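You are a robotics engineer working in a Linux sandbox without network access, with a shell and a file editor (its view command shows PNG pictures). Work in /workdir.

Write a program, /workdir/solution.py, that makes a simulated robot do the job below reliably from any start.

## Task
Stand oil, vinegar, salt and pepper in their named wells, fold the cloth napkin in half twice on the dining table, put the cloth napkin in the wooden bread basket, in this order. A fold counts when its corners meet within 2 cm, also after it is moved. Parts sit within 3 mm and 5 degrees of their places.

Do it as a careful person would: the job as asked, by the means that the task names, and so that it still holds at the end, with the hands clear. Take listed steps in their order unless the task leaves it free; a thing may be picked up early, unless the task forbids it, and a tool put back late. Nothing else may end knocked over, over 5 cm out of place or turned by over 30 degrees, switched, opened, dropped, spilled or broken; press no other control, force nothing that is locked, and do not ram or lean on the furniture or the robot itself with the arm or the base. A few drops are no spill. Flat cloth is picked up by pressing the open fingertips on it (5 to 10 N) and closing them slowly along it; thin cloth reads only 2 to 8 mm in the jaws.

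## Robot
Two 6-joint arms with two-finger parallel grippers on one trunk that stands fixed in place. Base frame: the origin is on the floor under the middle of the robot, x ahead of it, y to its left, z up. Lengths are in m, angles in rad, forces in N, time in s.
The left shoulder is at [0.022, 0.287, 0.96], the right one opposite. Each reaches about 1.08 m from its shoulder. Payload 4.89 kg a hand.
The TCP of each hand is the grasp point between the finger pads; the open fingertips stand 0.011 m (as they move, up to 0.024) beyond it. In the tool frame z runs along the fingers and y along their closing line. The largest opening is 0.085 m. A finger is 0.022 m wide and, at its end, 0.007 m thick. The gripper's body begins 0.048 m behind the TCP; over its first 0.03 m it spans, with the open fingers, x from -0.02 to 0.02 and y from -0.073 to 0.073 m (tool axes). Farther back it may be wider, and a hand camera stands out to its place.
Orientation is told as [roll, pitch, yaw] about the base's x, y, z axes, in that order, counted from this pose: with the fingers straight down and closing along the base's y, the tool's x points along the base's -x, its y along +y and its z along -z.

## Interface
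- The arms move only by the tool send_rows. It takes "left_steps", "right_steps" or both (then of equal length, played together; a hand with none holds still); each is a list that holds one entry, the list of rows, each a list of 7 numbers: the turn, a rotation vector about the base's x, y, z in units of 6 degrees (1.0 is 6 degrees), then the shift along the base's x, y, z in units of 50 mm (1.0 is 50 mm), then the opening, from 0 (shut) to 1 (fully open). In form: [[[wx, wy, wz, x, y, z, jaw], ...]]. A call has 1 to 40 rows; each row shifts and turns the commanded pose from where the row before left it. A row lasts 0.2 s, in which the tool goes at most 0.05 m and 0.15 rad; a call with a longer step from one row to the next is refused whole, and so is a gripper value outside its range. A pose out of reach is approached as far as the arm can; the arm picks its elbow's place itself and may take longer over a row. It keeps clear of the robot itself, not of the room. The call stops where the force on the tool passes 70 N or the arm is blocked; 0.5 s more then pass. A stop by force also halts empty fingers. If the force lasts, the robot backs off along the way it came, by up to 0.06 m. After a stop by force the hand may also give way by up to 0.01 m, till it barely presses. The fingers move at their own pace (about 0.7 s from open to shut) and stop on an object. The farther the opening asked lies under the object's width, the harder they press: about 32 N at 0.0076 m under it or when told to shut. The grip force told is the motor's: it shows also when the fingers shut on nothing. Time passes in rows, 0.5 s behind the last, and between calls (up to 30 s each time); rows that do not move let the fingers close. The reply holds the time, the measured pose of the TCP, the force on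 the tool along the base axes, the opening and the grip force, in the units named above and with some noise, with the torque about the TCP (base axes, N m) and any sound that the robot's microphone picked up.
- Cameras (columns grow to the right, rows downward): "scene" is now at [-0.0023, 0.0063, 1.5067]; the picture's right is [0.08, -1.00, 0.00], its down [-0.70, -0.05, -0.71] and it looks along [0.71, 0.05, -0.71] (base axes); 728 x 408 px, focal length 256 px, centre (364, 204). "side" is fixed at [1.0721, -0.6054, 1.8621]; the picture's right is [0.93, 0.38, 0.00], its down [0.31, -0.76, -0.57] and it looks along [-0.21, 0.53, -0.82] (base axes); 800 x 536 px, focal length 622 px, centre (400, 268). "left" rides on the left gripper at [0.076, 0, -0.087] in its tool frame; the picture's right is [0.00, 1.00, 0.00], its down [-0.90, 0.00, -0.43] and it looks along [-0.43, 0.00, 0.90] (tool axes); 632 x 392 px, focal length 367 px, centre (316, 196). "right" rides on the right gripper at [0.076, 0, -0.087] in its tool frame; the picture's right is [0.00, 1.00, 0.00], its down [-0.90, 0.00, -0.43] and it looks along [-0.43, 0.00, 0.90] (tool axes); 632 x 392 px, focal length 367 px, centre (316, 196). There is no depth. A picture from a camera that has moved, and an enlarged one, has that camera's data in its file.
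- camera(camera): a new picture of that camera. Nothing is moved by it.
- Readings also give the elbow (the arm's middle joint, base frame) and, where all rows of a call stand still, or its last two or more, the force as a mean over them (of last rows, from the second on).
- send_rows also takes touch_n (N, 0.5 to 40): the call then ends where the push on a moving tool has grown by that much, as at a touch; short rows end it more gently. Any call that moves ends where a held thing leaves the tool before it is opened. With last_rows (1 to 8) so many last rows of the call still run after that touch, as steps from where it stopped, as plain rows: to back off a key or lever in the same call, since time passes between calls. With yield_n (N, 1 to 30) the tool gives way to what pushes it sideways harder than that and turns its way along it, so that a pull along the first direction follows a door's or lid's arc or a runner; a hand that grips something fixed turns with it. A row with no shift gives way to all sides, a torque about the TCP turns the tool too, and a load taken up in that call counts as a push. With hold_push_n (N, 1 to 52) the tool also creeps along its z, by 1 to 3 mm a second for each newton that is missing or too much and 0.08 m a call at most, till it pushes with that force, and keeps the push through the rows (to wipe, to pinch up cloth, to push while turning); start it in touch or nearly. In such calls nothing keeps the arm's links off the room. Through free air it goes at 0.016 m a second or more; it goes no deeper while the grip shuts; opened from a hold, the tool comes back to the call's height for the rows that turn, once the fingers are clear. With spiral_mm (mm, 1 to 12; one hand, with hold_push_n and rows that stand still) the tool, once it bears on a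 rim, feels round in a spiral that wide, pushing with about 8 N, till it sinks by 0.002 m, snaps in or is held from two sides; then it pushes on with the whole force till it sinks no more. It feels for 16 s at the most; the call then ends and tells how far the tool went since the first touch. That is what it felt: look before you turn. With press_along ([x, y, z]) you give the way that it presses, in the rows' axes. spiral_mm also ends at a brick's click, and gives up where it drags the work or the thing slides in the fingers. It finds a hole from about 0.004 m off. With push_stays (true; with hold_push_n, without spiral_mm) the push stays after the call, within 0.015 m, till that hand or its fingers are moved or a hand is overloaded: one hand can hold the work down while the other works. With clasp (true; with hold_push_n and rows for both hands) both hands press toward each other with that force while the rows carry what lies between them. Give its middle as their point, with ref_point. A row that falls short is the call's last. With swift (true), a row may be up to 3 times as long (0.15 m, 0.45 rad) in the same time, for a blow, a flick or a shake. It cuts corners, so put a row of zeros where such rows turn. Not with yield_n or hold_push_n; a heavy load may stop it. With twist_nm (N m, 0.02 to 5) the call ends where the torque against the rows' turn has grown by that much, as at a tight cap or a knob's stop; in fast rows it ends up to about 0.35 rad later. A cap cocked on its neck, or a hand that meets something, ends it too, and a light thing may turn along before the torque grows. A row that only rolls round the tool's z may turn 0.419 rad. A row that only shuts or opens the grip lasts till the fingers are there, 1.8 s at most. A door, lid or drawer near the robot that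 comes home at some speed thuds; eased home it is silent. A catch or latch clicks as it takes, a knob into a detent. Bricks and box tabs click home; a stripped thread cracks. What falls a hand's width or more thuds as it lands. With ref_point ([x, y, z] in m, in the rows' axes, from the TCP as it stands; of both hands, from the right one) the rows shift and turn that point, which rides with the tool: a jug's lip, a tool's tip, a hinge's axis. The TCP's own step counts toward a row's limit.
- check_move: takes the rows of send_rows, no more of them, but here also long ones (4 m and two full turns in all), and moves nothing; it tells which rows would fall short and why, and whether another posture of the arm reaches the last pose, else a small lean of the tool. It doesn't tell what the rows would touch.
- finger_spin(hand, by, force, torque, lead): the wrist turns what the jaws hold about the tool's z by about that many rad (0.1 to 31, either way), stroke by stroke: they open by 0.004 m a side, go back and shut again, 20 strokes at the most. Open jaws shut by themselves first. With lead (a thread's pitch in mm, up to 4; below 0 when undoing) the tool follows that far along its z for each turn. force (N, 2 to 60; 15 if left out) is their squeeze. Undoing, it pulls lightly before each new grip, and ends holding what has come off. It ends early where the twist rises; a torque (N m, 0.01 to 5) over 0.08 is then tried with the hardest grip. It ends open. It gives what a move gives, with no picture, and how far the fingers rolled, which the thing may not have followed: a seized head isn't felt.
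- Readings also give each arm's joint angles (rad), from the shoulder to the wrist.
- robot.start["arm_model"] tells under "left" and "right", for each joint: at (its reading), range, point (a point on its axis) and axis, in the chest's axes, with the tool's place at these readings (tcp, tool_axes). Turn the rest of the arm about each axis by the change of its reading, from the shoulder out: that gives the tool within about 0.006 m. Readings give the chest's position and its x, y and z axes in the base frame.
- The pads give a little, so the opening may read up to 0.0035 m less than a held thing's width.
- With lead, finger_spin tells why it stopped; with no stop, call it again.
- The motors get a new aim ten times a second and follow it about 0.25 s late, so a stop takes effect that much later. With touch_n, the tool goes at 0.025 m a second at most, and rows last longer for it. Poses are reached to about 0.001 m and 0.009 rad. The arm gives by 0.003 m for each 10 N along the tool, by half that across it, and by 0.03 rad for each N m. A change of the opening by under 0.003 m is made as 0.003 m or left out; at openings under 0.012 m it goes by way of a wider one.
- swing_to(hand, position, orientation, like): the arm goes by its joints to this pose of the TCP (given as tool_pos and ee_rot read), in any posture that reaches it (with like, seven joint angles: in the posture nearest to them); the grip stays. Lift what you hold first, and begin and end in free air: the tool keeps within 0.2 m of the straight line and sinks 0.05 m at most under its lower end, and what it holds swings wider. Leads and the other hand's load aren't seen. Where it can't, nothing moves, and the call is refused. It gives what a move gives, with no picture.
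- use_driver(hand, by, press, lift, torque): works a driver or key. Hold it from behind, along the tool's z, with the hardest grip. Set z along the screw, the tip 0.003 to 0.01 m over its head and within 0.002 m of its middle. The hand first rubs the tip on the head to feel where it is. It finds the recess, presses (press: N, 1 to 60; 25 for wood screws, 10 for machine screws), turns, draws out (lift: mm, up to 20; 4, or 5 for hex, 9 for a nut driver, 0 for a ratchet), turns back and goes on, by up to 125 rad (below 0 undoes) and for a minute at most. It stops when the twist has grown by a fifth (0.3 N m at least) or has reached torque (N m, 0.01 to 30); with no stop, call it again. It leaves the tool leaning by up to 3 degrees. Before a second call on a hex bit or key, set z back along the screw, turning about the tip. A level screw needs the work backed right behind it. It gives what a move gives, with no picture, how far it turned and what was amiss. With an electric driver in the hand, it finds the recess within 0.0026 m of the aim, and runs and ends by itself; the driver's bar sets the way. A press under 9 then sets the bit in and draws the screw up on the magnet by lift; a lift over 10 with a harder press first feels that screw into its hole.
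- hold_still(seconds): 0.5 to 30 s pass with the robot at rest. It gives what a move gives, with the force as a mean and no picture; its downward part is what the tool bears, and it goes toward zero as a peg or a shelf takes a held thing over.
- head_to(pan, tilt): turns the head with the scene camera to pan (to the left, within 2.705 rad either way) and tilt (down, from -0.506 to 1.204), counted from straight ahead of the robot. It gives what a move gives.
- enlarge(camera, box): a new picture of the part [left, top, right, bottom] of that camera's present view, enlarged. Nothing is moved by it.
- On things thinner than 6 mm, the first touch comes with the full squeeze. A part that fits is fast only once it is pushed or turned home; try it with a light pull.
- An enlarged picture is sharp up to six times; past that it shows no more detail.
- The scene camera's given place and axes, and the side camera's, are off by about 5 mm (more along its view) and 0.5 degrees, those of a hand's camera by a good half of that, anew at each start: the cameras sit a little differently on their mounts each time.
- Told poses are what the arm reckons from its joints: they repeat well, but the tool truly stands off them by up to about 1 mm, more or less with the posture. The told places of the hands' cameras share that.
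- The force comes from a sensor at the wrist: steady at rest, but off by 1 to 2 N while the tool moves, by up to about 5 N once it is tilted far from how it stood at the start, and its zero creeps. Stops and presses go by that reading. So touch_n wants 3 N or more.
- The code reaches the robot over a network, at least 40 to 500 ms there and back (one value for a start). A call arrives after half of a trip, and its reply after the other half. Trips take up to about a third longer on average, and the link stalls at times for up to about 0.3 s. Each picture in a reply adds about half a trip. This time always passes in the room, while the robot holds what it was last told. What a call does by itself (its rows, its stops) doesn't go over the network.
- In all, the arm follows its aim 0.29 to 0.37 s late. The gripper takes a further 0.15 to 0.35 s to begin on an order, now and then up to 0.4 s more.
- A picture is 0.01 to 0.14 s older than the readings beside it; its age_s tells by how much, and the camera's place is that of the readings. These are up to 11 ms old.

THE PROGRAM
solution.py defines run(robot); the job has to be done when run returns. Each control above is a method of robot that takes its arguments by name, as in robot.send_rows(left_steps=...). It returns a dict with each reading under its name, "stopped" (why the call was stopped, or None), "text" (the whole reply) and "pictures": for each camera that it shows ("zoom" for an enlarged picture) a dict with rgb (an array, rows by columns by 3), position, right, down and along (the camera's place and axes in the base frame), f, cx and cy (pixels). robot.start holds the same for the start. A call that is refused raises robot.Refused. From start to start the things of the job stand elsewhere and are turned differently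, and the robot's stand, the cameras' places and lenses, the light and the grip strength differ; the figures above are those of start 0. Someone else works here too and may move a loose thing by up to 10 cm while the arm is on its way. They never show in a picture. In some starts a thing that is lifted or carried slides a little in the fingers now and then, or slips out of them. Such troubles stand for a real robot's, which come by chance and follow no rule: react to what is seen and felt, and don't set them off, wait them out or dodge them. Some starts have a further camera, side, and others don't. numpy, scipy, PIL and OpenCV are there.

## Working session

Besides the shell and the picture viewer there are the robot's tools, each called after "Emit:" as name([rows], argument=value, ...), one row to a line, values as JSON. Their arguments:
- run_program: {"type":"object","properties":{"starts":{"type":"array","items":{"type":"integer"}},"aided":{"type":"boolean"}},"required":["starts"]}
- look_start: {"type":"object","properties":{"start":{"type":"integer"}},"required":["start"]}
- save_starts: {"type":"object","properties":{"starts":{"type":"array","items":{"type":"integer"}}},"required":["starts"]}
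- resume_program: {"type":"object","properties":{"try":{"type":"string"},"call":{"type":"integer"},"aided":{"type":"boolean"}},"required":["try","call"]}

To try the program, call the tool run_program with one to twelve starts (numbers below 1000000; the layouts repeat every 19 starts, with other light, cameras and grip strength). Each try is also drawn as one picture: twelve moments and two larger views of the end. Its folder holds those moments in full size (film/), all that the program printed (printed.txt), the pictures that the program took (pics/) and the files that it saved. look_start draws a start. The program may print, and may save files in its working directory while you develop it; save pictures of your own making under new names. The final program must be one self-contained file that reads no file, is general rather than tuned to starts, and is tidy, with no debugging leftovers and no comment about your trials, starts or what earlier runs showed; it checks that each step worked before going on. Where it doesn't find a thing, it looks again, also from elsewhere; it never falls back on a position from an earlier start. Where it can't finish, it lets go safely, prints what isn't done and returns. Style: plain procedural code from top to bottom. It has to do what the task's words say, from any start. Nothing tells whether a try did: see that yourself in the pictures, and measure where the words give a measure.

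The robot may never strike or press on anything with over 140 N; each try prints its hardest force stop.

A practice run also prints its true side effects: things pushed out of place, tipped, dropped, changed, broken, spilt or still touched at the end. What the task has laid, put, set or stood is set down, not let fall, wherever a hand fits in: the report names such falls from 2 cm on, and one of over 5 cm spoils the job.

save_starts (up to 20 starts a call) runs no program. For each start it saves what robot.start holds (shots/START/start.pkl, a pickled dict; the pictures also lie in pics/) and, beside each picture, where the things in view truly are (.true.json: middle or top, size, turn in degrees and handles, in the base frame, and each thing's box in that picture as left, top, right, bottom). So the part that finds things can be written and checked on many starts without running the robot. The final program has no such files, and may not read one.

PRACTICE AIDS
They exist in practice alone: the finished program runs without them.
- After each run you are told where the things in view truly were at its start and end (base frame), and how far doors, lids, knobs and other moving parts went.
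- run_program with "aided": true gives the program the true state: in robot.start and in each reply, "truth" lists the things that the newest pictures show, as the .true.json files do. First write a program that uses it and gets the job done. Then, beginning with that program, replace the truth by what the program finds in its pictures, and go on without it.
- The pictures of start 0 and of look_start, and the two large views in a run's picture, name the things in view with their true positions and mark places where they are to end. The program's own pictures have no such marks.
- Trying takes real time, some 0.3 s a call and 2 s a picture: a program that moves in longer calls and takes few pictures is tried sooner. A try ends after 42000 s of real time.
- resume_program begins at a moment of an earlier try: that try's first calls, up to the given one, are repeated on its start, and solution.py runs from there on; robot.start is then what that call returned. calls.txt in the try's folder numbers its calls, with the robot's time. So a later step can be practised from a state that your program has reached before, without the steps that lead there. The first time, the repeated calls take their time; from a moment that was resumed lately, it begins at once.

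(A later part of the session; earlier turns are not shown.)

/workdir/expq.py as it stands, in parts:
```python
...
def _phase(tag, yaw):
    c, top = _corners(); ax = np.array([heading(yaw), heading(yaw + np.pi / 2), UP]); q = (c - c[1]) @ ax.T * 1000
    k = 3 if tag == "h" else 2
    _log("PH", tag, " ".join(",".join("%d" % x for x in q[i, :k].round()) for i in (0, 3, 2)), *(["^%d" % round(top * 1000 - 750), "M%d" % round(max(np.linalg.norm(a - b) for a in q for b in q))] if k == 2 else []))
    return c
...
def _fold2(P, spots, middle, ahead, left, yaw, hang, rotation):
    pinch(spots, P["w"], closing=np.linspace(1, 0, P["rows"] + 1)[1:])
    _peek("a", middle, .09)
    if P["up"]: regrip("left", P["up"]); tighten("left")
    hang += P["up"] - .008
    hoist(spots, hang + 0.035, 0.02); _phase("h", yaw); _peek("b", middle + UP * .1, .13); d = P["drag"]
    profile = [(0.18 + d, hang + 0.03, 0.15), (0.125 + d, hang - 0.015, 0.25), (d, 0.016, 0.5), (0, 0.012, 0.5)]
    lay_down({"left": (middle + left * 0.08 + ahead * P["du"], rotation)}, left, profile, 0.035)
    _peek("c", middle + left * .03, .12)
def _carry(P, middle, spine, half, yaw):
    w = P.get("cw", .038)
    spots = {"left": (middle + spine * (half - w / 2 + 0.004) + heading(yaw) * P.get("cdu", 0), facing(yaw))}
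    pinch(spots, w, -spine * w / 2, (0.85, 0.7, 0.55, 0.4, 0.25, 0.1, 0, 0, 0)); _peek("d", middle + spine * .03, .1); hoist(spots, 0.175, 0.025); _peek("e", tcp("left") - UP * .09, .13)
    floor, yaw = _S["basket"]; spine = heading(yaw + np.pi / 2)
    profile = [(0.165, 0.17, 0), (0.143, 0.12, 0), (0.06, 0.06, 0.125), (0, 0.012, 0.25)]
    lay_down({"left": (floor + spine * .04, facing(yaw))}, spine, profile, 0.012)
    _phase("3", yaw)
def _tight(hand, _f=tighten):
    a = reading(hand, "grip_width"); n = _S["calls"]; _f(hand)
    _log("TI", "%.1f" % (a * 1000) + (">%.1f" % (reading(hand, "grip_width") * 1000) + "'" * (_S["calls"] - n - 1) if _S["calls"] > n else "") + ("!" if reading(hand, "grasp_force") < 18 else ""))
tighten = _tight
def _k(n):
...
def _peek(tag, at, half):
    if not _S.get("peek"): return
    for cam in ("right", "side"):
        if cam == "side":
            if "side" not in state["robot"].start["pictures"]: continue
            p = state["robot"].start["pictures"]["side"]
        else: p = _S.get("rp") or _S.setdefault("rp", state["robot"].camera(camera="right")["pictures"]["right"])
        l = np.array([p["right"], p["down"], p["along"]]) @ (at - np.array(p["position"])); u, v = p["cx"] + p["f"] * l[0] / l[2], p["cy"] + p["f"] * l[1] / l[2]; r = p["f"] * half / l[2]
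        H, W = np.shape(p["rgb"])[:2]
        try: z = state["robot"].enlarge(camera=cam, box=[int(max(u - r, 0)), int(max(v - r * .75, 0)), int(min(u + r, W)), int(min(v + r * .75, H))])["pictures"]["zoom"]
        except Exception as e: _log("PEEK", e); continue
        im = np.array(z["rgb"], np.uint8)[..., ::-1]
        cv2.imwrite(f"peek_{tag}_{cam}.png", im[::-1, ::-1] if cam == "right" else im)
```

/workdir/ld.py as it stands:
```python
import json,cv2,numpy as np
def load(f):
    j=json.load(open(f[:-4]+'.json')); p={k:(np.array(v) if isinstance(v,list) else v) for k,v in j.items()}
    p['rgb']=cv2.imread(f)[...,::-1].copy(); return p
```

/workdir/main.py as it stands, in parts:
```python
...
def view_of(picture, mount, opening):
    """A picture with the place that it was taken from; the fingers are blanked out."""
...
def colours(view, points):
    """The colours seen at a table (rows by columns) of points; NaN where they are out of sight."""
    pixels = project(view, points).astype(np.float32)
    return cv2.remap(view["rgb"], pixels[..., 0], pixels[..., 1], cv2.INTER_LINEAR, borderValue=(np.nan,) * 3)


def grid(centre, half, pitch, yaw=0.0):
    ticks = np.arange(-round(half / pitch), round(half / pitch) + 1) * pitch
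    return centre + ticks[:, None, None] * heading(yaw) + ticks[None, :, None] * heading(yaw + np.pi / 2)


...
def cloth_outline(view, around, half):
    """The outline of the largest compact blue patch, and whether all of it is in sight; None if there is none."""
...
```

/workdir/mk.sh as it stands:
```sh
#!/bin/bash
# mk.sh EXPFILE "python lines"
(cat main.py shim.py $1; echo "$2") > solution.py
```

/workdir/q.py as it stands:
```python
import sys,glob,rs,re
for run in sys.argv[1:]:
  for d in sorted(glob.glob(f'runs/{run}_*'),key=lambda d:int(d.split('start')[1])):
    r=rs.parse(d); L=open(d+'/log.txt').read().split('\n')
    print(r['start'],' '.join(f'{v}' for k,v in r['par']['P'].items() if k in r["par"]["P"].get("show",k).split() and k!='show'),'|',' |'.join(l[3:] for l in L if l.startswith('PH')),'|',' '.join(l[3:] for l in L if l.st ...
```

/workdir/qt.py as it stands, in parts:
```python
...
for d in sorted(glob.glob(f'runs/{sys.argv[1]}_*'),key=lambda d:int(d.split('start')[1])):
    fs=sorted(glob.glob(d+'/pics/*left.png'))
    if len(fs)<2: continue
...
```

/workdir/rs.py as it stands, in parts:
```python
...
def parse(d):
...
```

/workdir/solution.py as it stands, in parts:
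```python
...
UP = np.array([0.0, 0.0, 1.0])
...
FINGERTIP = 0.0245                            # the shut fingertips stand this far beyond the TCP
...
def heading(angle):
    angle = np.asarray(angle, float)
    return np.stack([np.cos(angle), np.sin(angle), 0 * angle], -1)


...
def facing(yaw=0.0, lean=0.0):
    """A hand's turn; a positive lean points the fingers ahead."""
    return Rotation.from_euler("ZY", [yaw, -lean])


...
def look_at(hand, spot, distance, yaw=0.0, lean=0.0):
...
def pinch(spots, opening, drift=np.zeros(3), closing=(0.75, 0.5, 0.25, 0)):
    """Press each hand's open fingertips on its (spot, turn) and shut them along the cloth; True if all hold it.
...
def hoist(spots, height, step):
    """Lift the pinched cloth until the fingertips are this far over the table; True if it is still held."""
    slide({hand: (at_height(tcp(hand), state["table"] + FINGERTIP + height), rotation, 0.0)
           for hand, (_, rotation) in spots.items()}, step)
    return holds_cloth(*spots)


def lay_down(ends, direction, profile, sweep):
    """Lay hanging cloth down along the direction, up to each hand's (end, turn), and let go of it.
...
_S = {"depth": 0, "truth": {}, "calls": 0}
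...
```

View /workdir/my/a.png

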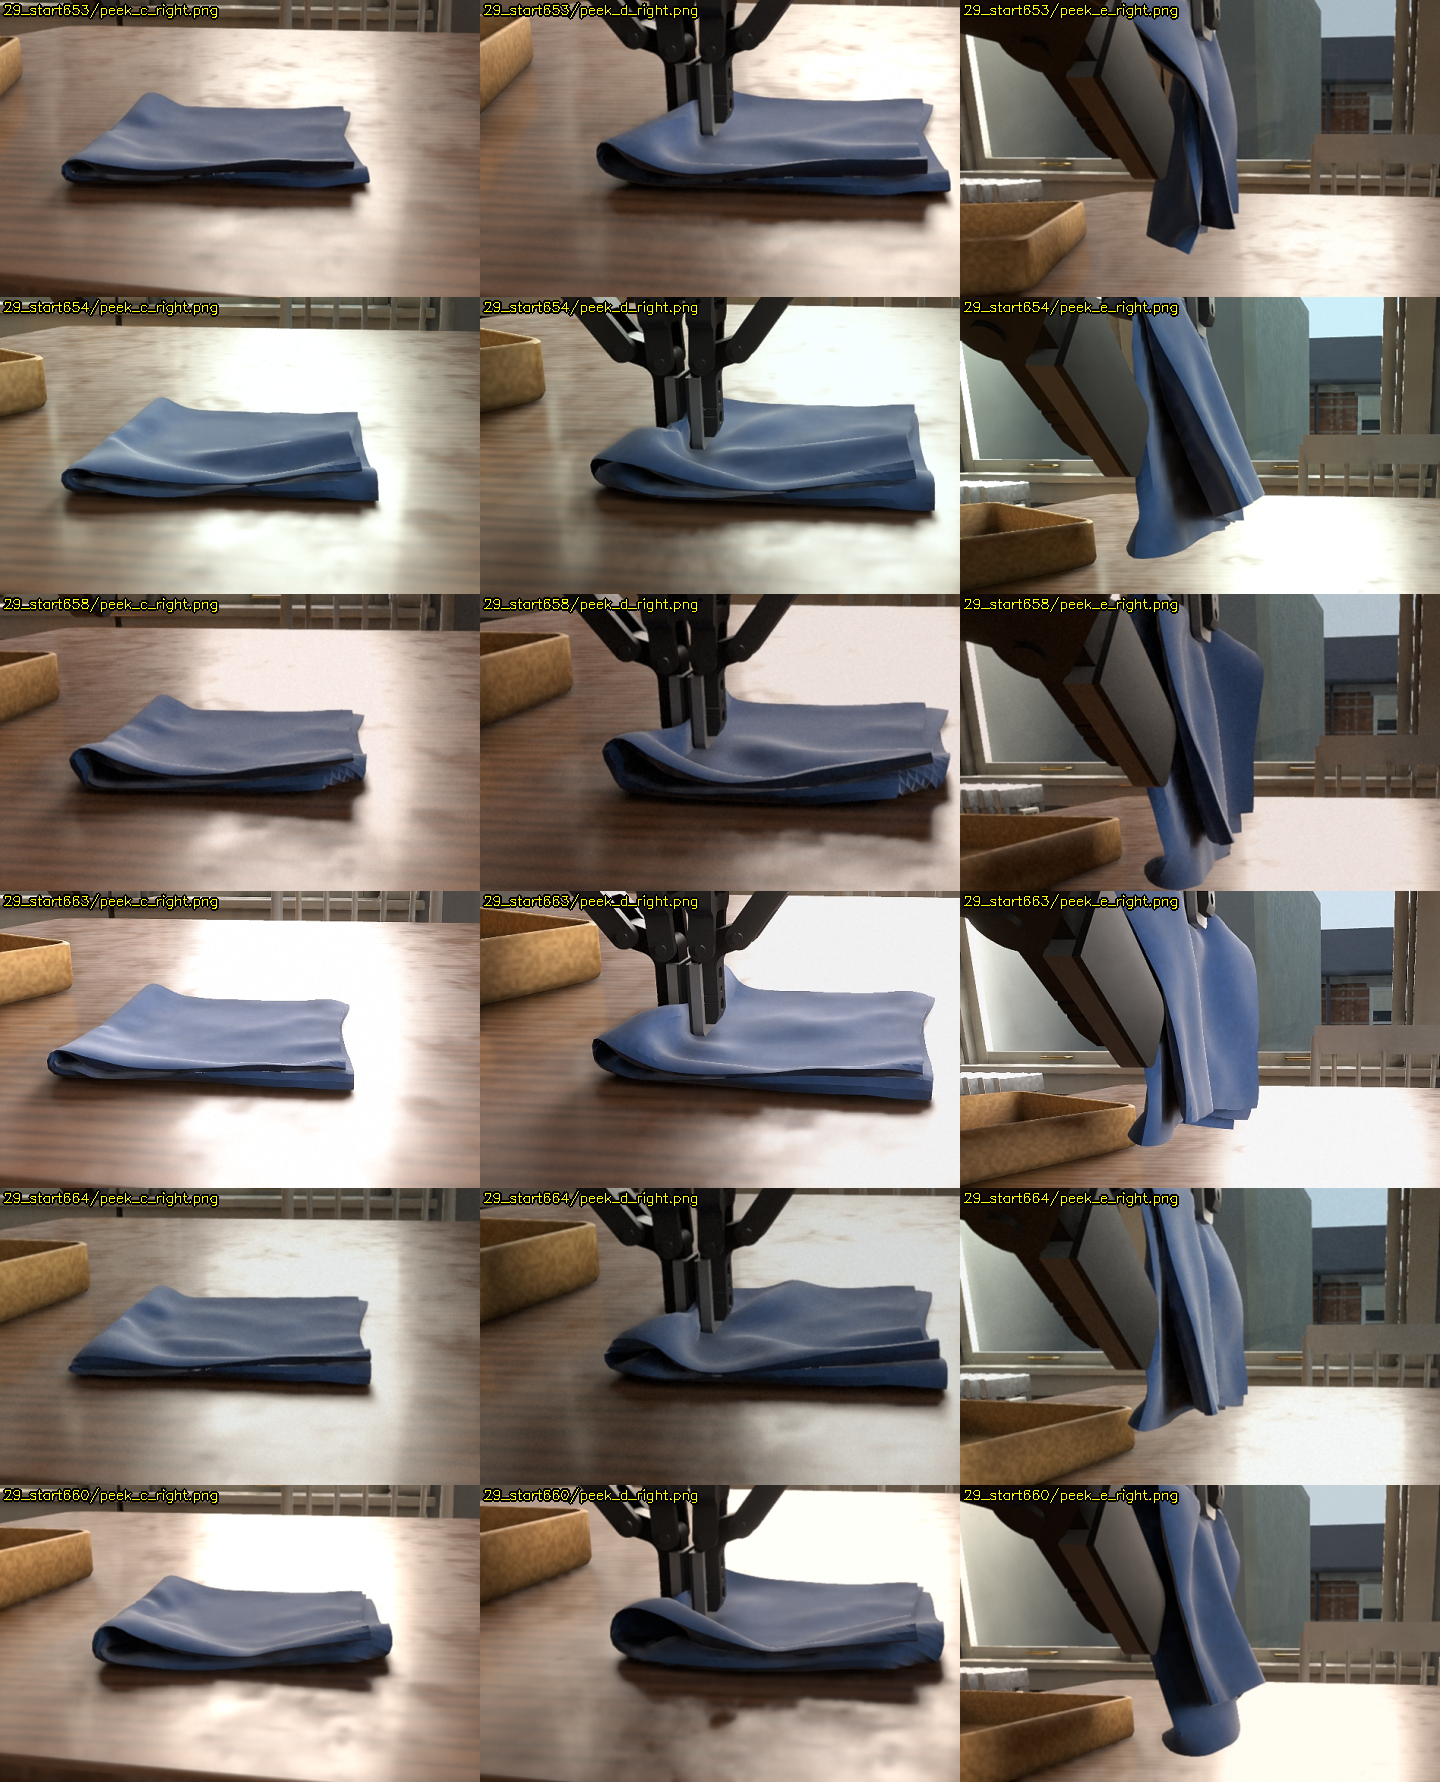

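```bash
cd /workdir && python3 - <<'E'
s=open('expq.py').read()
i=s.index('def _carry'); j=s.index('def _tight')
s=s[:i]+'''def _carry(P, middle, spine, half, yaw):
    w, inset, tilt = P.get("cw", .038), P.get("inset", -.004), P.get("ct", 0)
    spots = {"left": (middle + spine * (half - w / 2 - inset + FINGERTIP * tilt), Rotation.from_rotvec(np.cross(UP, spine) * tilt) * facing(yaw))}
    pinch(spots, w, -spine * w / 2 * P.get("drift", 1), (0.85, 0.7, 0.55, 0.4, 0.25, 0.1, 0, 0, 0)); _peek("d", middle + spine * .03, .1)
    hang = .15 - inset - w
    hoist({"left": (None, facing(yaw))}, hang + .059, 0.025); _phase("h", yaw)
    floor, yaw = _S["basket"]; spine = heading(yaw + np.pi / 2)
    profile = [(hang + .049, hang + .054, 0), (hang + .027, hang + .004, 0), (hang / 2, hang / 2 + .002, 0.125), (0, 0.012, 0.25)]
    lay_down({"left": (floor + spine * (hang - .076), facing(yaw))}, spine, profile, P.get("csw", 0.012))
    _phase("3", yaw)
    if P.get("peek"): look_at("left", floor, .3, 0, .1)
'''+s[j:]
s=s.replace('''    _peek("a", middle, .09)\n''','').replace(''' _peek("b", middle + UP * .1, .13);''','').replace('''hoist(spots, hang + 0.035, 0.02); _phase("h", yaw);''','''hoist(spots, hang + 0.035, 0.02);''')
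s=s.replace('for cam in ("right", "side"):\n        if cam == "side"','for cam in ("right",):\n        if cam == "side"')
open('expq.py','w').write(s)
E
./mk.sh expq.py 'def _par(n):
    k=_k(n); inset,cw,ct=[(.010,.038,0),(.014,.046,0),(-.004,.038,.12)][k%3]
    return dict(du=0,up=0,cw=cw,inset=inset,ct=ct,csw=.018 if inset>0 else .012,rows=4,w=.058,skew=.03,shift=-.0005,drag=.06,peek=1,show="inset cw ct")'
python3 -c "import ast;ast.parse(open('solution.py').read())"
```

```text
(no output)
```

Emit:
run_program(starts=[665,666,667,668,669,670,672,673,674,675,676,677], aided=true)

```text
start 665: the program ran to its end; ended at 97 s after 41 calls; force stops 0; side effects: none; picture: runs/030_start665/film.png
truly, at the start (base frame, m): oil cruet middle [0.925, -0.285, 0.816], turned 0.0 degrees; vinegar cruet middle [0.85, -0.195, 0.816], turned 0.0 degrees; salt cellar middle [0.925, -0.195, 0.803], turned 0.0 degrees; pepper pot middle [0.85, -0.285, 0.803], turned 0.0 degrees; cloth napkin middle [0.821, 0.051, 0.751], its own corners [[0.686, -0.125, 0.751], [0.985, -0.085, 0.751], [0.952, 0.217, 0.751], [0.651, 0.177, 0.751]], 100% lying open; dining table top [1.0, 0.05, 0.75], turned 0.0 degrees; wooden bread basket top [0.824, 0.378, 0.754], turned -54.0 degrees; cruet stand middle [0.72, -0.24, 0.779], turned -90.0 degrees
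truly, at the end (base frame, m): oil cruet middle [0.925, -0.285, 0.816], turned 0.0 degrees; vinegar cruet middle [0.85, -0.195, 0.816], turned 0.0 degrees; salt cellar middle [0.925, -0.195, 0.803], turned 0.0 degrees; pepper pot middle [0.85, -0.285, 0.803], turned 0.0 degrees; cloth napkin middle [0.828, 0.371, 0.76], its own corners [[0.936, 0.355, 0.755], [0.929, 0.376, 0.76], [0.926, 0.345, 0.755], [0.923, 0.355, 0.755]], 24% lying open; dining table top [1.0, 0.05, 0.75], turned 0.0 degrees; wooden bread basket top [0.824, 0.378, 0.754], turned -54.0 degrees; wooden bread basket middle [0.824, 0.378, 0.77], turned -54.0 degrees; cruet stand middle [0.72, -0.24, 0.779], turned -90.0 degrees; cruet board middle [0.8, -0.24, 0.758], turned -90.0 degrees; blue gym shorts middle [0.82, 0.748, 0.785], its own corners (two of the hem, then the upper outer ends) [[0.851, 0.791, 0.755], [0.753, 0.771, 0.755], [0.754, 0.809, 0.774], [0.83, 0.858, 0.756]], the middle of its top edge [0.734, 0.746, 0.807], 21% lying open; shallow washing basket middle [0.81, 0.74, 0.772], turned 0.0 degrees
truly, parts that move: green mailer right front ear turns from 90 (shut) to 0 (open) degrees: -0 at the start, -0 to -0 on the way, -0 at the end; green mailer front wall turns from 90 (shut) to 0 (open) degrees: 0 at the start, 0 to 0 on the way, 0 at the end; green mailer left front ear turns from 90 (shut) to 0 (open) degrees: -0 at the start, -0 to -0 on the way, -0 at the end

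start 666: the program ran to its end; ended at 106 s after 42 calls; force stops 0; side effects: none; picture: runs/030_start666/film.png
truly, at the start (base frame, m): oil cruet middle [0.925, -0.285, 0.816], turned 0.0 degrees; vinegar cruet middle [0.85, -0.195, 0.816], turned 0.0 degrees; salt cellar middle [0.925, -0.195, 0.803], turned 0.0 degrees; pepper pot middle [0.85, -0.285, 0.803], turned 0.0 degrees; cloth napkin middle [0.821, 0.051, 0.751], its own corners [[0.686, -0.125, 0.751], [0.985, -0.085, 0.751], [0.952, 0.217, 0.751], [0.651, 0.177, 0.751]], 100% lying open; dining table top [1.0, 0.05, 0.75], turned 0.0 degrees; wooden bread basket top [0.828, 0.387, 0.754], turned -104.0 degrees; cruet stand middle [0.72, -0.24, 0.779], turned -90.0 degrees; cruet board middle [0.8, -0.24, 0.758], turned -90.0 degrees
truly, at the end (base frame, m): oil cruet middle [0.925, -0.285, 0.816], turned 0.0 degrees; vinegar cruet middle [0.85, -0.195, 0.816], turned 0.0 degrees; salt cellar middle [0.925, -0.195, 0.803], turned 0.0 degrees; pepper pot middle [0.85, -0.285, 0.803], turned 0.0 degrees; cloth napkin middle [0.811, 0.348, 0.763], its own corners [[0.89, 0.289, 0.755], [0.888, 0.296, 0.757], [0.85, 0.243, 0.787], [0.85, 0.247, 0.79]], 30% lying open; dining table top [1.0, 0.05, 0.75], turned 0.0 degrees; wooden bread basket top [0.828, 0.387, 0.754], turned -104.0 degrees; wooden bread basket middle [0.828, 0.387, 0.77], turned -104.0 degrees; cruet stand middle [0.72, -0.24, 0.779], turned -90.0 degrees; cruet board middle [0.8, -0.24, 0.758], turned -90.0 degrees; blue gym shorts middle [0.82, 0.748, 0.785], its own corners (two of the hem, then the upper outer ends) [[0.851, 0.791, 0.755], [0.753, 0.771, 0.755], [0.754, 0.809, 0.774], [0.83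, 0.858, 0.756]], the middle of its top edge [0.734, 0.746, 0.807], 21% lying open; shallow washing basket middle [0.81, 0.74, 0.772], turned 0.0 degrees
truly, parts that move: green mailer right front ear turns from 90 (shut) to 0 (open) degrees: -0 at the start, -0 to -0 on the way, -0 at the end; green mailer front wall turns from 90 (shut) to 0 (open) degrees: 0 at the start, 0 to 0 on the way, 0 at the end; green mailer left front ear turns from 90 (shut) to 0 (open) degrees: -0 at the start, -0 to -0 on the way, -0 at the end

start 667: the program ran to its end; ended at 105 s after 42 calls; force stops 0; side effects: none; picture: runs/030_start667/film.png
truly, at the start (base frame, m): oil cruet middle [0.925, -0.285, 0.816], turned 0.0 degrees; vinegar cruet middle [0.85, -0.195, 0.816], turned 0.0 degrees; salt cellar middle [0.925, -0.195, 0.803], turned 0.0 degrees; pepper pot middle [0.85, -0.285, 0.803], turned 0.0 degrees; cloth napkin middle [0.821, 0.051, 0.751], its own corners [[0.686, -0.125, 0.751], [0.985, -0.085, 0.751], [0.952, 0.217, 0.751], [0.651, 0.177, 0.751]], 100% lying open; dining table top [1.0, 0.05, 0.75], turned 0.0 degrees; wooden bread basket top [0.8, 0.367, 0.754], turned -72.0 degrees; cruet stand middle [0.72, -0.24, 0.779], turned -90.0 degrees; wooden bread basket middle [0.8, 0.367, 0.77], turned -72.0 degrees
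truly, at the end (base frame, m): oil cruet middle [0.925, -0.285, 0.816], turned 0.0 degrees; vinegar cruet middle [0.85, -0.195, 0.816], turned 0.0 degrees; salt cellar middle [0.925, -0.195, 0.803], turned 0.0 degrees; pepper pot middle [0.85, -0.285, 0.803], turned 0.0 degrees; cloth napkin middle [0.797, 0.36, 0.758], its own corners [[0.893, 0.309, 0.755], [0.888, 0.312, 0.759], [0.889, 0.313, 0.755], [0.889, 0.316, 0.755]], 25% lying open; dining table top [1.0, 0.05, 0.75], turned 0.0 degrees; wooden bread basket top [0.8, 0.367, 0.754], turned -72.0 degrees; wooden bread basket middle [0.8, 0.367, 0.77], turned -72.0 degrees; cruet stand middle [0.72, -0.24, 0.779], turned -90.0 degrees; cruet board middle [0.8, -0.24, 0.758], turned -90.0 degrees; blue gym shorts middle [0.82, 0.748, 0.785], its own corners (two of the hem, then the upper outer ends) [[0.851, 0.791, 0.755], [0.753, 0.771, 0.755], [0.754, 0.809, 0.774], [0.83, 0.858, 0.756]], the middle of its top edge [0.734, 0.746, 0.807], 21% lying open; shallow washing basket middle [0.81, 0.74, 0.772], turned 0.0 degrees
truly, parts that move: green mailer right front ear turns from 90 (shut) to 0 (open) degrees: -0 at the start, -0 to -0 on the way, -0 at the end; green mailer front wall turns from 90 (shut) to 0 (open) degrees: 0 at the start, 0 to 0 on the way, 0 at the end; green mailer left front ear turns from 90 (shut) to 0 (open) degrees: -0 at the start, -0 to -0 on the way, -0 at the end; green mailer left outer wall turns from 90 (shut) to 0 (open) degrees: -0 at the start, -0 to -0 on the way, -0 at the end; green mailer left inner wall turns from 90 (shut) to 0 (open) degrees: 0 at the start, 0 to 0 on the way, 0 at the end

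start 668: the program ran to its end; ended at 91 s after 42 calls; force stops 0; side effects: none; picture: runs/030_start668/film.png
truly, at the start (base frame, m): oil cruet middle [0.925, -0.285, 0.816], turned 0.0 degrees; vinegar cruet middle [0.85, -0.195, 0.816], turned 0.0 degrees; salt cellar middle [0.925, -0.195, 0.803], turned 0.0 degrees; pepper pot middle [0.85, -0.285, 0.803], turned 0.0 degrees; cloth napkin middle [0.821, 0.051, 0.751], its own corners [[0.686, -0.125, 0.751], [0.985, -0.085, 0.751], [0.952, 0.217, 0.751], [0.651, 0.177, 0.751]], 100% lying open; dining table top [1.0, 0.05, 0.75], turned 0.0 degrees; wooden bread basket top [0.808, 0.389, 0.754], turned -73.0 degrees; cruet stand middle [0.72, -0.24, 0.779], turned -90.0 degrees; cruet board middle [0.8, -0.24, 0.758], turned -90.0 degrees
truly, at the end (base frame, m): oil cruet middle [0.925, -0.285, 0.816], turned 0.0 degrees; vinegar cruet middle [0.85, -0.195, 0.816], turned 0.0 degrees; salt cellar middle [0.925, -0.195, 0.803], turned 0.0 degrees; pepper pot middle [0.85, -0.285, 0.803], turned 0.0 degrees; cloth napkin middle [0.805, 0.382, 0.761], its own corners [[0.902, 0.339, 0.755], [0.898, 0.348, 0.76], [0.89, 0.326, 0.755], [0.891, 0.335, 0.756]], 23% lying open; dining table top [1.0, 0.05, 0.75], turned 0.0 degrees; wooden bread basket top [0.808, 0.389, 0.754], turned -73.0 degrees; wooden bread basket middle [0.808, 0.389, 0.77], turned -73.0 degrees; cruet stand middle [0.72, -0.24, 0.779], turned -90.0 degrees; cruet board middle [0.8, -0.24, 0.758], turned -90.0 degrees; blue gym shorts middle [0.82, 0.748, 0.785], its own corners (two of the hem, then the upper outer ends) [[0.851, 0.791, 0.755], [0.753, 0.771, 0.755], [0.754, 0.809, 0.774], [0.83,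 0.858, 0.756]], the middle of its top edge [0.734, 0.746, 0.807], 21% lying open; shallow washing basket middle [0.81, 0.74, 0.772], turned 0.0 degrees
truly, parts that move: green mailer right front ear turns from 90 (shut) to 0 (open) degrees: -0 at the start, -0 to -0 on the way, -0 at the end; green mailer front wall turns from 90 (shut) to 0 (open) degrees: 0 at the start, 0 to 0 on the way, 0 at the end; green mailer left front ear turns from 90 (shut) to 0 (open) degrees: -0 at the start, -0 to -0 on the way, -0 at the end; green mailer left inner wall turns from 90 (shut) to 0 (open) degrees: 0 at the start, 0 to 0 on the way, 0 at the end

start 669: the program ran to its end; ended at 86 s after 40 calls; force stops 0; side effects: none; picture: runs/030_start669/film.png
truly, at the start (base frame, m): oil cruet middle [0.925, -0.285, 0.816], turned 0.0 degrees; vinegar cruet middle [0.85, -0.195, 0.816], turned 0.0 degrees; salt cellar middle [0.925, -0.195, 0.803], turned 0.0 degrees; pepper pot middle [0.85, -0.285, 0.803], turned 0.0 degrees; cloth napkin middle [0.821, 0.051, 0.751], its own corners [[0.686, -0.125, 0.751], [0.985, -0.085, 0.751], [0.952, 0.217, 0.751], [0.651, 0.177, 0.751]], 100% lying open; dining table top [1.0, 0.05, 0.75], turned 0.0 degrees; wooden bread basket top [0.771, 0.339, 0.754], turned -75.0 degrees; cruet stand middle [0.72, -0.24, 0.779], turned -90.0 degrees; cruet board middle [0.8, -0.24, 0.758], turned -90.0 degrees; wooden bread basket middle [0.771, 0.339, 0.77], turned -75.0 degrees
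truly, at the end (base frame, m): oil cruet middle [0.925, -0.285, 0.816], turned 0.0 degrees; vinegar cruet middle [0.85, -0.195, 0.816], turned 0.0 degrees; salt cellar middle [0.925, -0.195, 0.803], turned 0.0 degrees; pepper pot middle [0.85, -0.285, 0.803], turned 0.0 degrees; cloth napkin middle [0.769, 0.33, 0.763], its own corners [[0.853, 0.276, 0.759], [0.851, 0.284, 0.762], [0.858, 0.282, 0.755], [0.852, 0.283, 0.755]], 21% lying open; dining table top [1.0, 0.05, 0.75], turned 0.0 degrees; wooden bread basket top [0.771, 0.339, 0.754], turned -75.0 degrees; wooden bread basket middle [0.771, 0.339, 0.77], turned -75.0 degrees; cruet stand middle [0.72, -0.24, 0.779], turned -90.0 degrees; cruet board middle [0.8, -0.24, 0.758], turned -90.0 degrees; blue gym shorts middle [0.82, 0.748, 0.785], its own corners (two of the hem, then the upper outer ends) [[0.851, 0.791, 0.755], [0.753, 0.771, 0.755], [0.754, 0.809, 0.774], [0.83, 0.858, 0.756]], the middle of its top edge [0.734, 0.746, 0.807], 21% lying open
truly, parts that move: green mailer right front ear turns from 90 (shut) to 0 (open) degrees: -0 at the start, -0 to -0 on the way, -0 at the end; green mailer front wall turns from 90 (shut) to 0 (open) degrees: 0 at the start, 0 to 0 on the way, 0 at the end; green mailer left front ear turns from 90 (shut) to 0 (open) degrees: -0 at the start, -0 to -0 on the way, -0 at the end

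start 670: the program ran to its end; ended at 82 s after 39 calls; force stops 0; side effects: none; picture: runs/030_start670/film.png
truly, at the start (base frame, m): oil cruet middle [0.925, -0.285, 0.816], turned 0.0 degrees; vinegar cruet middle [0.85, -0.195, 0.816], turned 0.0 degrees; salt cellar middle [0.925, -0.195, 0.803], turned 0.0 degrees; pepper pot middle [0.85, -0.285, 0.803], turned 0.0 degrees; cloth napkin middle [0.821, 0.051, 0.751], its own corners [[0.686, -0.125, 0.751], [0.985, -0.085, 0.751], [0.952, 0.217, 0.751], [0.651, 0.177, 0.751]], 100% lying open; dining table top [1.0, 0.05, 0.75], turned 0.0 degrees; wooden bread basket top [0.789, 0.403, 0.754], turned -66.0 degrees; cruet stand middle [0.72, -0.24, 0.779], turned -90.0 degrees; cruet board middle [0.8, -0.24, 0.758], turned -90.0 degrees; wooden bread basket middle [0.789, 0.403, 0.77], turned -66.0 degrees
truly, at the end (base frame, m): oil cruet middle [0.925, -0.285, 0.816], turned 0.0 degrees; vinegar cruet middle [0.85, -0.195, 0.816], turned 0.0 degrees; salt cellar middle [0.925, -0.195, 0.803], turned 0.0 degrees; pepper pot middle [0.85, -0.285, 0.803], turned 0.0 degrees; cloth napkin middle [0.792, 0.39, 0.758], its own corners [[0.894, 0.352, 0.755], [0.889, 0.356, 0.759], [0.889, 0.344, 0.755], [0.881, 0.353, 0.755]], 27% lying open; dining table top [1.0, 0.05, 0.75], turned 0.0 degrees; wooden bread basket top [0.789, 0.403, 0.754], turned -66.0 degrees; wooden bread basket middle [0.789, 0.403, 0.77], turned -66.0 degrees; cruet stand middle [0.72, -0.24, 0.779], turned -90.0 degrees; cruet board middle [0.8, -0.24, 0.758], turned -90.0 degrees; blue gym shorts middle [0.82, 0.748, 0.785], its own corners (two of the hem, then the upper outer ends) [[0.851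, 0.791, 0.755], [0.753, 0.771, 0.755], [0.754, 0.809, 0.774], [0.83, 0.858, 0.756]], the middle of its top edge [0.734, 0.746, 0.807], 21% lying open; shallow washing basket middle [0.81, 0.74, 0.772], turned 0.0 degrees
truly, parts that move: green mailer right front ear turns from 90 (shut) to 0 (open) degrees: -0 at the start, -0 to -0 on the way, -0 at the end; green mailer front wall turns from 90 (shut) to 0 (open) degrees: 0 at the start, 0 to 0 on the way, 0 at the end; green mailer left front ear turns from 90 (shut) to 0 (open) degrees: -0 at the start, -0 to -0 on the way, -0 at the end

start 672: the program ran to its end; ended at 101 s after 42 calls; force stops 0; side effects: none; picture: runs/030_start672/film.png
truly, at the start (base frame, m): oil cruet middle [0.925, -0.285, 0.816], turned 0.0 degrees; vinegar cruet middle [0.85, -0.195, 0.816], turned 0.0 degrees; salt cellar middle [0.925, -0.195, 0.803], turned 0.0 degrees; pepper pot middle [0.85, -0.285, 0.803], turned 0.0 degrees; cloth napkin middle [0.821, 0.051, 0.751], its own corners [[0.686, -0.125, 0.751], [0.985, -0.085, 0.751], [0.952, 0.217, 0.751], [0.651, 0.177, 0.751]], 100% lying open; dining table top [1.0, 0.05, 0.75], turned 0.0 degrees; wooden bread basket top [0.778, 0.388, 0.754], turned -64.0 degrees; cruet stand middle [0.72, -0.24, 0.779], turned -90.0 degrees; cruet board middle [0.8, -0.24, 0.758], turned -90.0 degrees; wooden bread basket middle [0.778, 0.388, 0.77], turned -64.0 degrees
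truly, at the end (base frame, m): oil cruet middle [0.925, -0.285, 0.816], turned 0.0 degrees; vinegar cruet middle [0.85, -0.195, 0.816], turned 0.0 degrees; salt cellar middle [0.925, -0.195, 0.803], turned 0.0 degrees; pepper pot middle [0.85, -0.285, 0.803], turned 0.0 degrees; cloth napkin middle [0.775, 0.377, 0.762], its own corners [[0.878, 0.345, 0.755], [0.874, 0.365, 0.757], [0.865, 0.332, 0.755], [0.862, 0.337, 0.756]], 24% lying open; dining table top [1.0, 0.05, 0.75], turned 0.0 degrees; wooden bread basket top [0.778, 0.388, 0.754], turned -64.0 degrees; wooden bread basket middle [0.778, 0.388, 0.77], turned -64.0 degrees; cruet stand middle [0.72, -0.24, 0.779], turned -90.0 degrees; cruet board middle [0.8, -0.24, 0.758], turned -90.0 degrees; blue gym shorts middle [0.82, 0.748, 0.785], its own corners (two of the hem, then the upper outer ends) [[0.851, 0.791, 0.755], [0.753, 0.771, 0.755], [0.754, 0.809, 0.774], [0.83, 0.858, 0.756]], the middle of its top edge [0.734, 0.746, 0.807], 21% lying open; shallow washing basket middle [0.81, 0.74, 0.772], turned 0.0 degrees
truly, parts that move: green mailer right front ear turns from 90 (shut) to 0 (open) degrees: -0 at the start, -0 to -0 on the way, -0 at the end; green mailer front wall turns from 90 (shut) to 0 (open) degrees: 0 at the start, 0 to 0 on the way, 0 at the end; green mailer left front ear turns from 90 (shut) to 0 (open) degrees: -0 at the start, -0 to -0 on the way, -0 at the end; green mailer left inner wall turns from 90 (shut) to 0 (open) degrees: 0 at the start, 0 to 0 on the way, 0 at the end

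start 673: the program ran to its end; ended at 88 s after 42 calls; force stops 0; side effects: none; picture: runs/030_start673/film.png
truly, at the start (base frame, m): oil cruet middle [0.925, -0.285, 0.816], turned 0.0 degrees; vinegar cruet middle [0.85, -0.195, 0.816], turned 0.0 degrees; salt cellar middle [0.925, -0.195, 0.803], turned 0.0 degrees; pepper pot middle [0.85, -0.285, 0.803], turned 0.0 degrees; cloth napkin middle [0.821, 0.051, 0.751], its own corners [[0.686, -0.125, 0.751], [0.985, -0.085, 0.751], [0.952, 0.217, 0.751], [0.651, 0.177, 0.751]], 100% lying open; dining table top [1.0, 0.05, 0.75], turned 0.0 degrees; wooden bread basket top [0.781, 0.388, 0.754], turned -119.0 degrees; cruet stand middle [0.72, -0.24, 0.779], turned -90.0 degrees; cruet board middle [0.8, -0.24, 0.758], turned -90.0 degrees
truly, at the end (base frame, m): oil cruet middle [0.925, -0.285, 0.816], turned 0.0 degrees; vinegar cruet middle [0.85, -0.195, 0.816], turned 0.0 degrees; salt cellar middle [0.925, -0.195, 0.803], turned 0.0 degrees; pepper pot middle [0.85, -0.285, 0.803], turned 0.0 degrees; cloth napkin middle [0.775, 0.378, 0.762], its own corners [[0.791, 0.276, 0.756], [0.808, 0.292, 0.76], [0.796, 0.275, 0.756], [0.8, 0.282, 0.756]], 23% lying open; dining table top [1.0, 0.05, 0.75], turned 0.0 degrees; wooden bread basket top [0.781, 0.388, 0.754], turned -119.0 degrees; wooden bread basket middle [0.781, 0.388, 0.77], turned -119.0 degrees; cruet stand middle [0.72, -0.24, 0.779], turned -90.0 degrees; cruet board middle [0.8, -0.24, 0.758], turned -90.0 degrees; blue gym shorts middle [0.82, 0.748, 0.785], its own corners (two of the hem, then the upper outer ends) [[0.851, 0.791, 0.755], [0.753, 0.771, 0.755], [0.754, 0.809, 0.774], [0.83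, 0.858, 0.756]], the middle of its top edge [0.734, 0.746, 0.807], 21% lying open; shallow washing basket middle [0.81, 0.74, 0.772], turned 0.0 degrees
truly, parts that move: green mailer right front ear turns from 90 (shut) to 0 (open) degrees: -0 at the start, -0 to -0 on the way, -0 at the end; green mailer front wall turns from 90 (shut) to 0 (open) degrees: 0 at the start, 0 to 0 on the way, 0 at the end; green mailer left front ear turns from 90 (shut) to 0 (open) degrees: -0 at the start, -0 to -0 on the way, -0 at the end

start 674: the program ran to its end; ended at 79 s after 39 calls; force stops 0; side effects: none; picture: runs/030_start674/film.png
truly, at the start (base frame, m): oil cruet middle [0.925, -0.285, 0.816], turned 0.0 degrees; vinegar cruet middle [0.85, -0.195, 0.816], turned 0.0 degrees; salt cellar middle [0.925, -0.195, 0.803], turned 0.0 degrees; pepper pot middle [0.85, -0.285, 0.803], turned 0.0 degrees; cloth napkin middle [0.821, 0.051, 0.751], its own corners [[0.686, -0.125, 0.751], [0.985, -0.085, 0.751], [0.952, 0.217, 0.751], [0.651, 0.177, 0.751]], 100% lying open; dining table top [1.0, 0.05, 0.75], turned 0.0 degrees; wooden bread basket top [0.773, 0.377, 0.754], turned -112.0 degrees; cruet stand middle [0.72, -0.24, 0.779], turned -90.0 degrees; cruet board middle [0.8, -0.24, 0.758], turned -90.0 degrees
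truly, at the end (base frame, m): oil cruet middle [0.925, -0.285, 0.816], turned 0.0 degrees; vinegar cruet middle [0.85, -0.195, 0.816], turned 0.0 degrees; salt cellar middle [0.925, -0.195, 0.803], turned 0.0 degrees; pepper pot middle [0.85, -0.285, 0.803], turned 0.0 degrees; cloth napkin middle [0.768, 0.368, 0.757], its own corners [[0.796, 0.266, 0.757], [0.807, 0.282, 0.761], [0.815, 0.27, 0.755], [0.813, 0.28, 0.755]], 27% lying open; dining table top [1.0, 0.05, 0.75], turned 0.0 degrees; wooden bread basket top [0.773, 0.377, 0.754], turned -112.0 degrees; wooden bread basket middle [0.773, 0.377, 0.77], turned -112.0 degrees; cruet stand middle [0.72, -0.24, 0.779], turned -90.0 degrees; cruet board middle [0.8, -0.24, 0.758], turned -90.0 degrees; blue gym shorts middle [0.82, 0.748, 0.785], its own corners (two of the hem, then the upper outer ends) [[0.851, 0.791, 0.755], [0.753, 0.771, 0.755], [0.754, 0.809, 0.774], [0.83, 0.858, 0.756]], the middle of its top edge [0.734, 0.746, 0.807], 21% lying open; shallow washing basket middle [0.81, 0.74, 0.772], turned 0.0 degrees
truly, parts that move: green mailer right front ear turns from 90 (shut) to 0 (open) degrees: -0 at the start, -0 to -0 on the way, -0 at the end; green mailer front wall turns from 90 (shut) to 0 (open) degrees: 0 at the start, 0 to 0 on the way, 0 at the end; green mailer left front ear turns from 90 (shut) to 0 (open) degrees: -0 at the start, -0 to -0 on the way, -0 at the end; green mailer left inner wall turns from 90 (shut) to 0 (open) degrees: 0 at the start, 0 to 0 on the way, 0 at the end

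start 675: the program ran to its end; ended at 105 s after 42 calls; force stops 0; side effects: none; picture: runs/030_start675/film.png
truly, at the start (base frame, m): oil cruet middle [0.925, -0.285, 0.816], turned 0.0 degrees; vinegar cruet middle [0.85, -0.195, 0.816], turned 0.0 degrees; salt cellar middle [0.925, -0.195, 0.803], turned 0.0 degrees; pepper pot middle [0.85, -0.285, 0.803], turned 0.0 degrees; cloth napkin middle [0.821, 0.051, 0.751], its own corners [[0.686, -0.125, 0.751], [0.985, -0.085, 0.751], [0.952, 0.217, 0.751], [0.651, 0.177, 0.751]], 100% lying open; dining table top [1.0, 0.05, 0.75], turned 0.0 degrees; wooden bread basket top [0.746, 0.381, 0.754], turned -83.0 degrees; cruet stand middle [0.72, -0.24, 0.779], turned -90.0 degrees
truly, at the end (base frame, m): oil cruet middle [0.925, -0.285, 0.816], turned 0.0 degrees; vinegar cruet middle [0.85, -0.195, 0.816], turned 0.0 degrees; salt cellar middle [0.925, -0.195, 0.803], turned 0.0 degrees; pepper pot middle [0.85, -0.285, 0.803], turned 0.0 degrees; cloth napkin middle [0.742, 0.377, 0.762], its own corners [[0.831, 0.317, 0.755], [0.831, 0.332, 0.759], [0.822, 0.32, 0.755], [0.821, 0.324, 0.756]], 22% lying open; dining table top [1.0, 0.05, 0.75], turned 0.0 degrees; wooden bread basket top [0.746, 0.381, 0.754], turned -83.0 degrees; wooden bread basket middle [0.746, 0.381, 0.77], turned -83.0 degrees; cruet stand middle [0.72, -0.24, 0.779], turned -90.0 degrees; cruet board middle [0.8, -0.24, 0.758], turned -90.0 degrees; blue gym shorts middle [0.82, 0.748, 0.785], its own corners (two of the hem, then the upper outer ends) [[0.851, 0.791, 0.755], [0.753, 0.771, 0.755], [0.754, 0.809, 0.774], [0.83, 0.858, 0.756]], the middle of its top edge [0.734, 0.746, 0.807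], 21% lying open; shallow washing basket middle [0.81, 0.74, 0.772], turned 0.0 degrees
truly, parts that move: green mailer right front ear turns from 90 (shut) to 0 (open) degrees: -0 at the start, -0 to -0 on the way, -0 at the end; green mailer front wall turns from 90 (shut) to 0 (open) degrees: 0 at the start, 0 to 0 on the way, 0 at the end; green mailer left front ear turns from 90 (shut) to 0 (open) degrees: -0 at the start, -0 to -0 on the way, -0 at the end

start 676: the program ran to its end; ended at 97 s after 40 calls; force stops 0; side effects: none; picture: runs/030_start676/film.png
truly, at the start (base frame, m): oil cruet middle [0.925, -0.285, 0.816], turned 0.0 degrees; vinegar cruet middle [0.85, -0.195, 0.816], turned 0.0 degrees; salt cellar middle [0.925, -0.195, 0.803], turned 0.0 degrees; pepper pot middle [0.85, -0.285, 0.803], turned 0.0 degrees; cloth napkin middle [0.821, 0.051, 0.751], its own corners [[0.686, -0.125, 0.751], [0.985, -0.085, 0.751], [0.952, 0.217, 0.751], [0.651, 0.177, 0.751]], 100% lying open; dining table top [1.0, 0.05, 0.75], turned 0.0 degrees; wooden bread basket top [0.82, 0.366, 0.754], turned -85.0 degrees; cruet stand middle [0.72, -0.24, 0.779], turned -90.0 degrees; cruet board middle [0.8, -0.24, 0.758], turned -90.0 degrees; wooden bread basket middle [0.82, 0.366, 0.77], turned -85.0 degrees
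truly, at the end (base frame, m): oil cruet middle [0.925, -0.285, 0.816], turned 0.0 degrees; vinegar cruet middle [0.85, -0.195, 0.816], turned 0.0 degrees; salt cellar middle [0.925, -0.195, 0.803], turned 0.0 degrees; pepper pot middle [0.85, -0.285, 0.803], turned 0.0 degrees; cloth napkin middle [0.82, 0.358, 0.762], its own corners [[0.907, 0.303, 0.755], [0.903, 0.309, 0.759], [0.907, 0.312, 0.755], [0.897, 0.306, 0.755]], 20% lying open; dining table top [1.0, 0.05, 0.75], turned 0.0 degrees; wooden bread basket top [0.82, 0.366, 0.754], turned -85.0 degrees; wooden bread basket middle [0.82, 0.366, 0.77], turned -85.0 degrees; cruet stand middle [0.72, -0.24, 0.779], turned -90.0 degrees; cruet board middle [0.8, -0.24, 0.758], turned -90.0 degrees; blue gym shorts middle [0.82, 0.748, 0.785], its own corners (two of the hem, then the upper outer ends) [[0.851, 0.791, 0.755], [0.753, 0.771, 0.755], [0.754, 0.809, 0.774], [0.83, 0.858, 0.756]], the middle of its top edge [0.734, 0.746, 0.807], 21% lying open; shallow washing basket middle [0.81, 0.74, 0.772], turned 0.0 degrees
truly, parts that move: green mailer right front ear turns from 90 (shut) to 0 (open) degrees: -0 at the start, -0 to -0 on the way, -0 at the end; green mailer front wall turns from 90 (shut) to 0 (open) degrees: 0 at the start, 0 to 0 on the way, 0 at the end; green mailer left front ear turns from 90 (shut) to 0 (open) degrees: -0 at the start, -0 to -0 on the way, -0 at the end

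start 677: the program ran to its end; ended at 86 s after 39 calls; force stops 0; side effects: none; picture: runs/030_start677/film.png
truly, at the start (base frame, m): oil cruet middle [0.925, -0.285, 0.816], turned 0.0 degrees; vinegar cruet middle [0.85, -0.195, 0.816], turned 0.0 degrees; salt cellar middle [0.925, -0.195, 0.803], turned 0.0 degrees; pepper pot middle [0.85, -0.285, 0.803], turned 0.0 degrees; cloth napkin middle [0.821, 0.051, 0.751], its own corners [[0.686, -0.125, 0.751], [0.985, -0.085, 0.751], [0.952, 0.217, 0.751], [0.651, 0.177, 0.751]], 100% lying open; dining table top [1.0, 0.05, 0.75], turned 0.0 degrees; wooden bread basket top [0.751, 0.364, 0.754], turned -91.0 degrees; cruet stand middle [0.72, -0.24, 0.779], turned -90.0 degrees; wooden bread basket middle [0.751, 0.364, 0.77], turned -91.0 degrees
truly, at the end (base frame, m): oil cruet middle [0.925, -0.285, 0.816], turned 0.0 degrees; vinegar cruet middle [0.85, -0.195, 0.816], turned 0.0 degrees; salt cellar middle [0.925, -0.195, 0.803], turned 0.0 degrees; pepper pot middle [0.85, -0.285, 0.803], turned 0.0 degrees; cloth napkin middle [0.748, 0.362, 0.758], its own corners [[0.814, 0.276, 0.755], [0.814, 0.286, 0.76], [0.822, 0.29, 0.755], [0.816, 0.284, 0.755]], 26% lying open; dining table top [1.0, 0.05, 0.75], turned 0.0 degrees; wooden bread basket top [0.751, 0.364, 0.754], turned -91.0 degrees; wooden bread basket middle [0.751, 0.364, 0.77], turned -91.0 degrees; cruet stand middle [0.72, -0.24, 0.779], turned -90.0 degrees; cruet board middle [0.8, -0.24, 0.758], turned -90.0 degrees; blue gym shorts middle [0.82, 0.748, 0.785], its own corners (two of the hem, then the upper outer ends) [[0.851, 0.791, 0.755], [0.753, 0.771, 0.755], [0.754, 0.809, 0.774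], [0.83, 0.858, 0.756]], the middle of its top edge [0.734, 0.746, 0.807], 21% lying open; shallow washing basket middle [0.81, 0.74, 0.772], turned 0.0 degrees
truly, parts that move: green mailer right front ear turns from 90 (shut) to 0 (open) degrees: -0 at the start, -0 to -0 on the way, -0 at the end; green mailer front wall turns from 90 (shut) to 0 (open) degrees: 0 at the start, 0 to 0 on the way, 0 at the end; green mailer left front ear turns from 90 (shut) to 0 (open) degrees: -0 at the start, -0 to -0 on the way, -0 at the end
```

```bash
cd /workdir; python3 q.py 030
```

```text
665 0.038 0.01 0 | 2 -3,-13 -6,1 0,4 ^27 M17 |h -5,6,-15 -13,2,-7 -16,5,-17 |3 -7,-21 -17,-13 -21,-23 ^35 M32 | 1.9! 1.9! 6.5>2.5 7.1>3.1' 
666 0.046 0.014 0 | 2 3,-5 -5,3 -2,2 ^20 M11 |h 6,4,-8 4,9,-4 5,10,-12 |3 4,-6 -25,-57 -24,-61 ^43 M72 | 1.9! 1.9! 4.8>2.4 7.7>7.2''! 
667 0.038 -0.004 0.12 | 2 3,-5 -3,4 1,5 ^21 M11 |h 11,19,-4 6,28,4 7,30,-3 |3 4,-4 2,3 1,1 ^26 M8 | 1.9! 1.9! 5.9>2.8! 7.1>5.6'' 
668 0.038 0.01 0 | 2 4,-4 -11,1 -6,3 ^21 M16 |h 2,7,-9 -12,15,-7 -15,15,-17 |3 1,-10 -10,-10 -14,-19 ^37 M24 | 2.2! 2.2! 4.7>2.5 7.9>3.6'' 
669 0.046 0.014 0 | 2 -1,-7 3,7 10,11 ^17 M21 |h -5,9,-10 3,16,2 8,13,-3 |3 0,-8 1,-1 6,-4 ^43 M10 | 1.9! 1.9! 6.1>2.3 6.8>3.4 
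670 0.038 -0.004 0.12 | 2 4,-3 -6,4 -1,4 ^18 M12 |h 8,4,-5 -6,24,-2 7,30,-12 |3 3,-6 -9,1 -5,-11 ^28 M13 | 1.9! 1.9! 5.9>2.2 3.7>2.2 
672 0.038 0.01 0 | 2 -1,-13 -2,2 5,7 ^21 M20 |h -4,6,-18 -16,19,-16 -16,20,-20 |3 -5,-20 -23,-20 -23,-26 ^36 M34 | 2.0! 2.0! 5.5>2.4 7.7>3.3'' 
673 0.046 0.014 0 | 2 -5,-9 -7,2 1,6 ^20 M16 |h 3,3,-10 10,9,-1 8,13,-10 |3 -7,-22 -2,-13 -2,-21 ^41 M24 | 1.9! 1.9! 6.5>2.4 6.0>3.6'' 
674 0.038 -0.004 0.12 | 2 -4,-16 -12,-1 2,0 ^21 M18 |h -4,16,-24 -5,31,-5 1,43,-17 |3 -4,-19 6,0 12,-8 ^25 M22 | 2.1! 2.1! 2.7 3.6>2.7 
675 0.038 0.01 0 | 2 3,-6 -4,4 1,5 ^15 M13 |h 1,8,-9 -8,8,-2 -9,8,-6 |3 -2,-15 -11,-7 -10,-11 ^37 M16 | 2.0! 2.0! 6.9>2.8! 5.2>4.1'' 
676 0.046 0.014 0 | 2 4,-3 -7,2 4,8 ^18 M12 |h 4,8,-6 -7,12,-4 3,14,1 |3 3,-6 -6,-2 4,3 ^35 M12 | 1.5 1.5 3.7>2.5 3.7>3.1 
677 0.038 -0.004 0.12 | 2 1,-9 -1,-1 5,6 ^26 M15 |h 2,4,-12 4,14,-5 -7,46,-5 |3 0,-10 2,-2 8,4 ^26 M16 | 2.1! 2.1! 6.1>2.5 3.6>3.2 
```

```bash
cd /workdir; python3 - <<'E'
import sys,glob,cv2,numpy as np
from main import *
from ld import load
ims=[];jm=[]
for d in sorted(glob.glob(f'runs/030_*'),key=lambda d:int(d.split('start')[1])):
    fs=sorted(glob.glob(d+'/pics/*left.png'))
    for f,out,c in ((fs[1],ims,[.76,.06,.753]),(fs[-1],jm,[.79,.37,.757])):
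        v=view_of(load(f),np.zeros(6),.085); o,_=cloth_outline(v,np.array(c),.25)
        mid=(o.min(0)+o.max(0))/2; im=np.nan_to_num(colours(v,grid(mid,.11,.11/125,.11)[::-1,::-1]))
        im=np.clip(im*150/np.median(im[100:150,100:150,2]),0,255).astype('u1').copy(); cv2.putText(im,d.split('start')[1],(3,14),0,.5,(255,255,0),1); out.append(im)
ims=ims[:6]+jm[:6]+ims[6:]+jm[6:]
cv2.imwrite('my/a.png',np.vstack([np.hstack(ims[i:i+6]) for i in range(0,len(ims),6)])[...,::-1])
E
```

```text
(no output)
```

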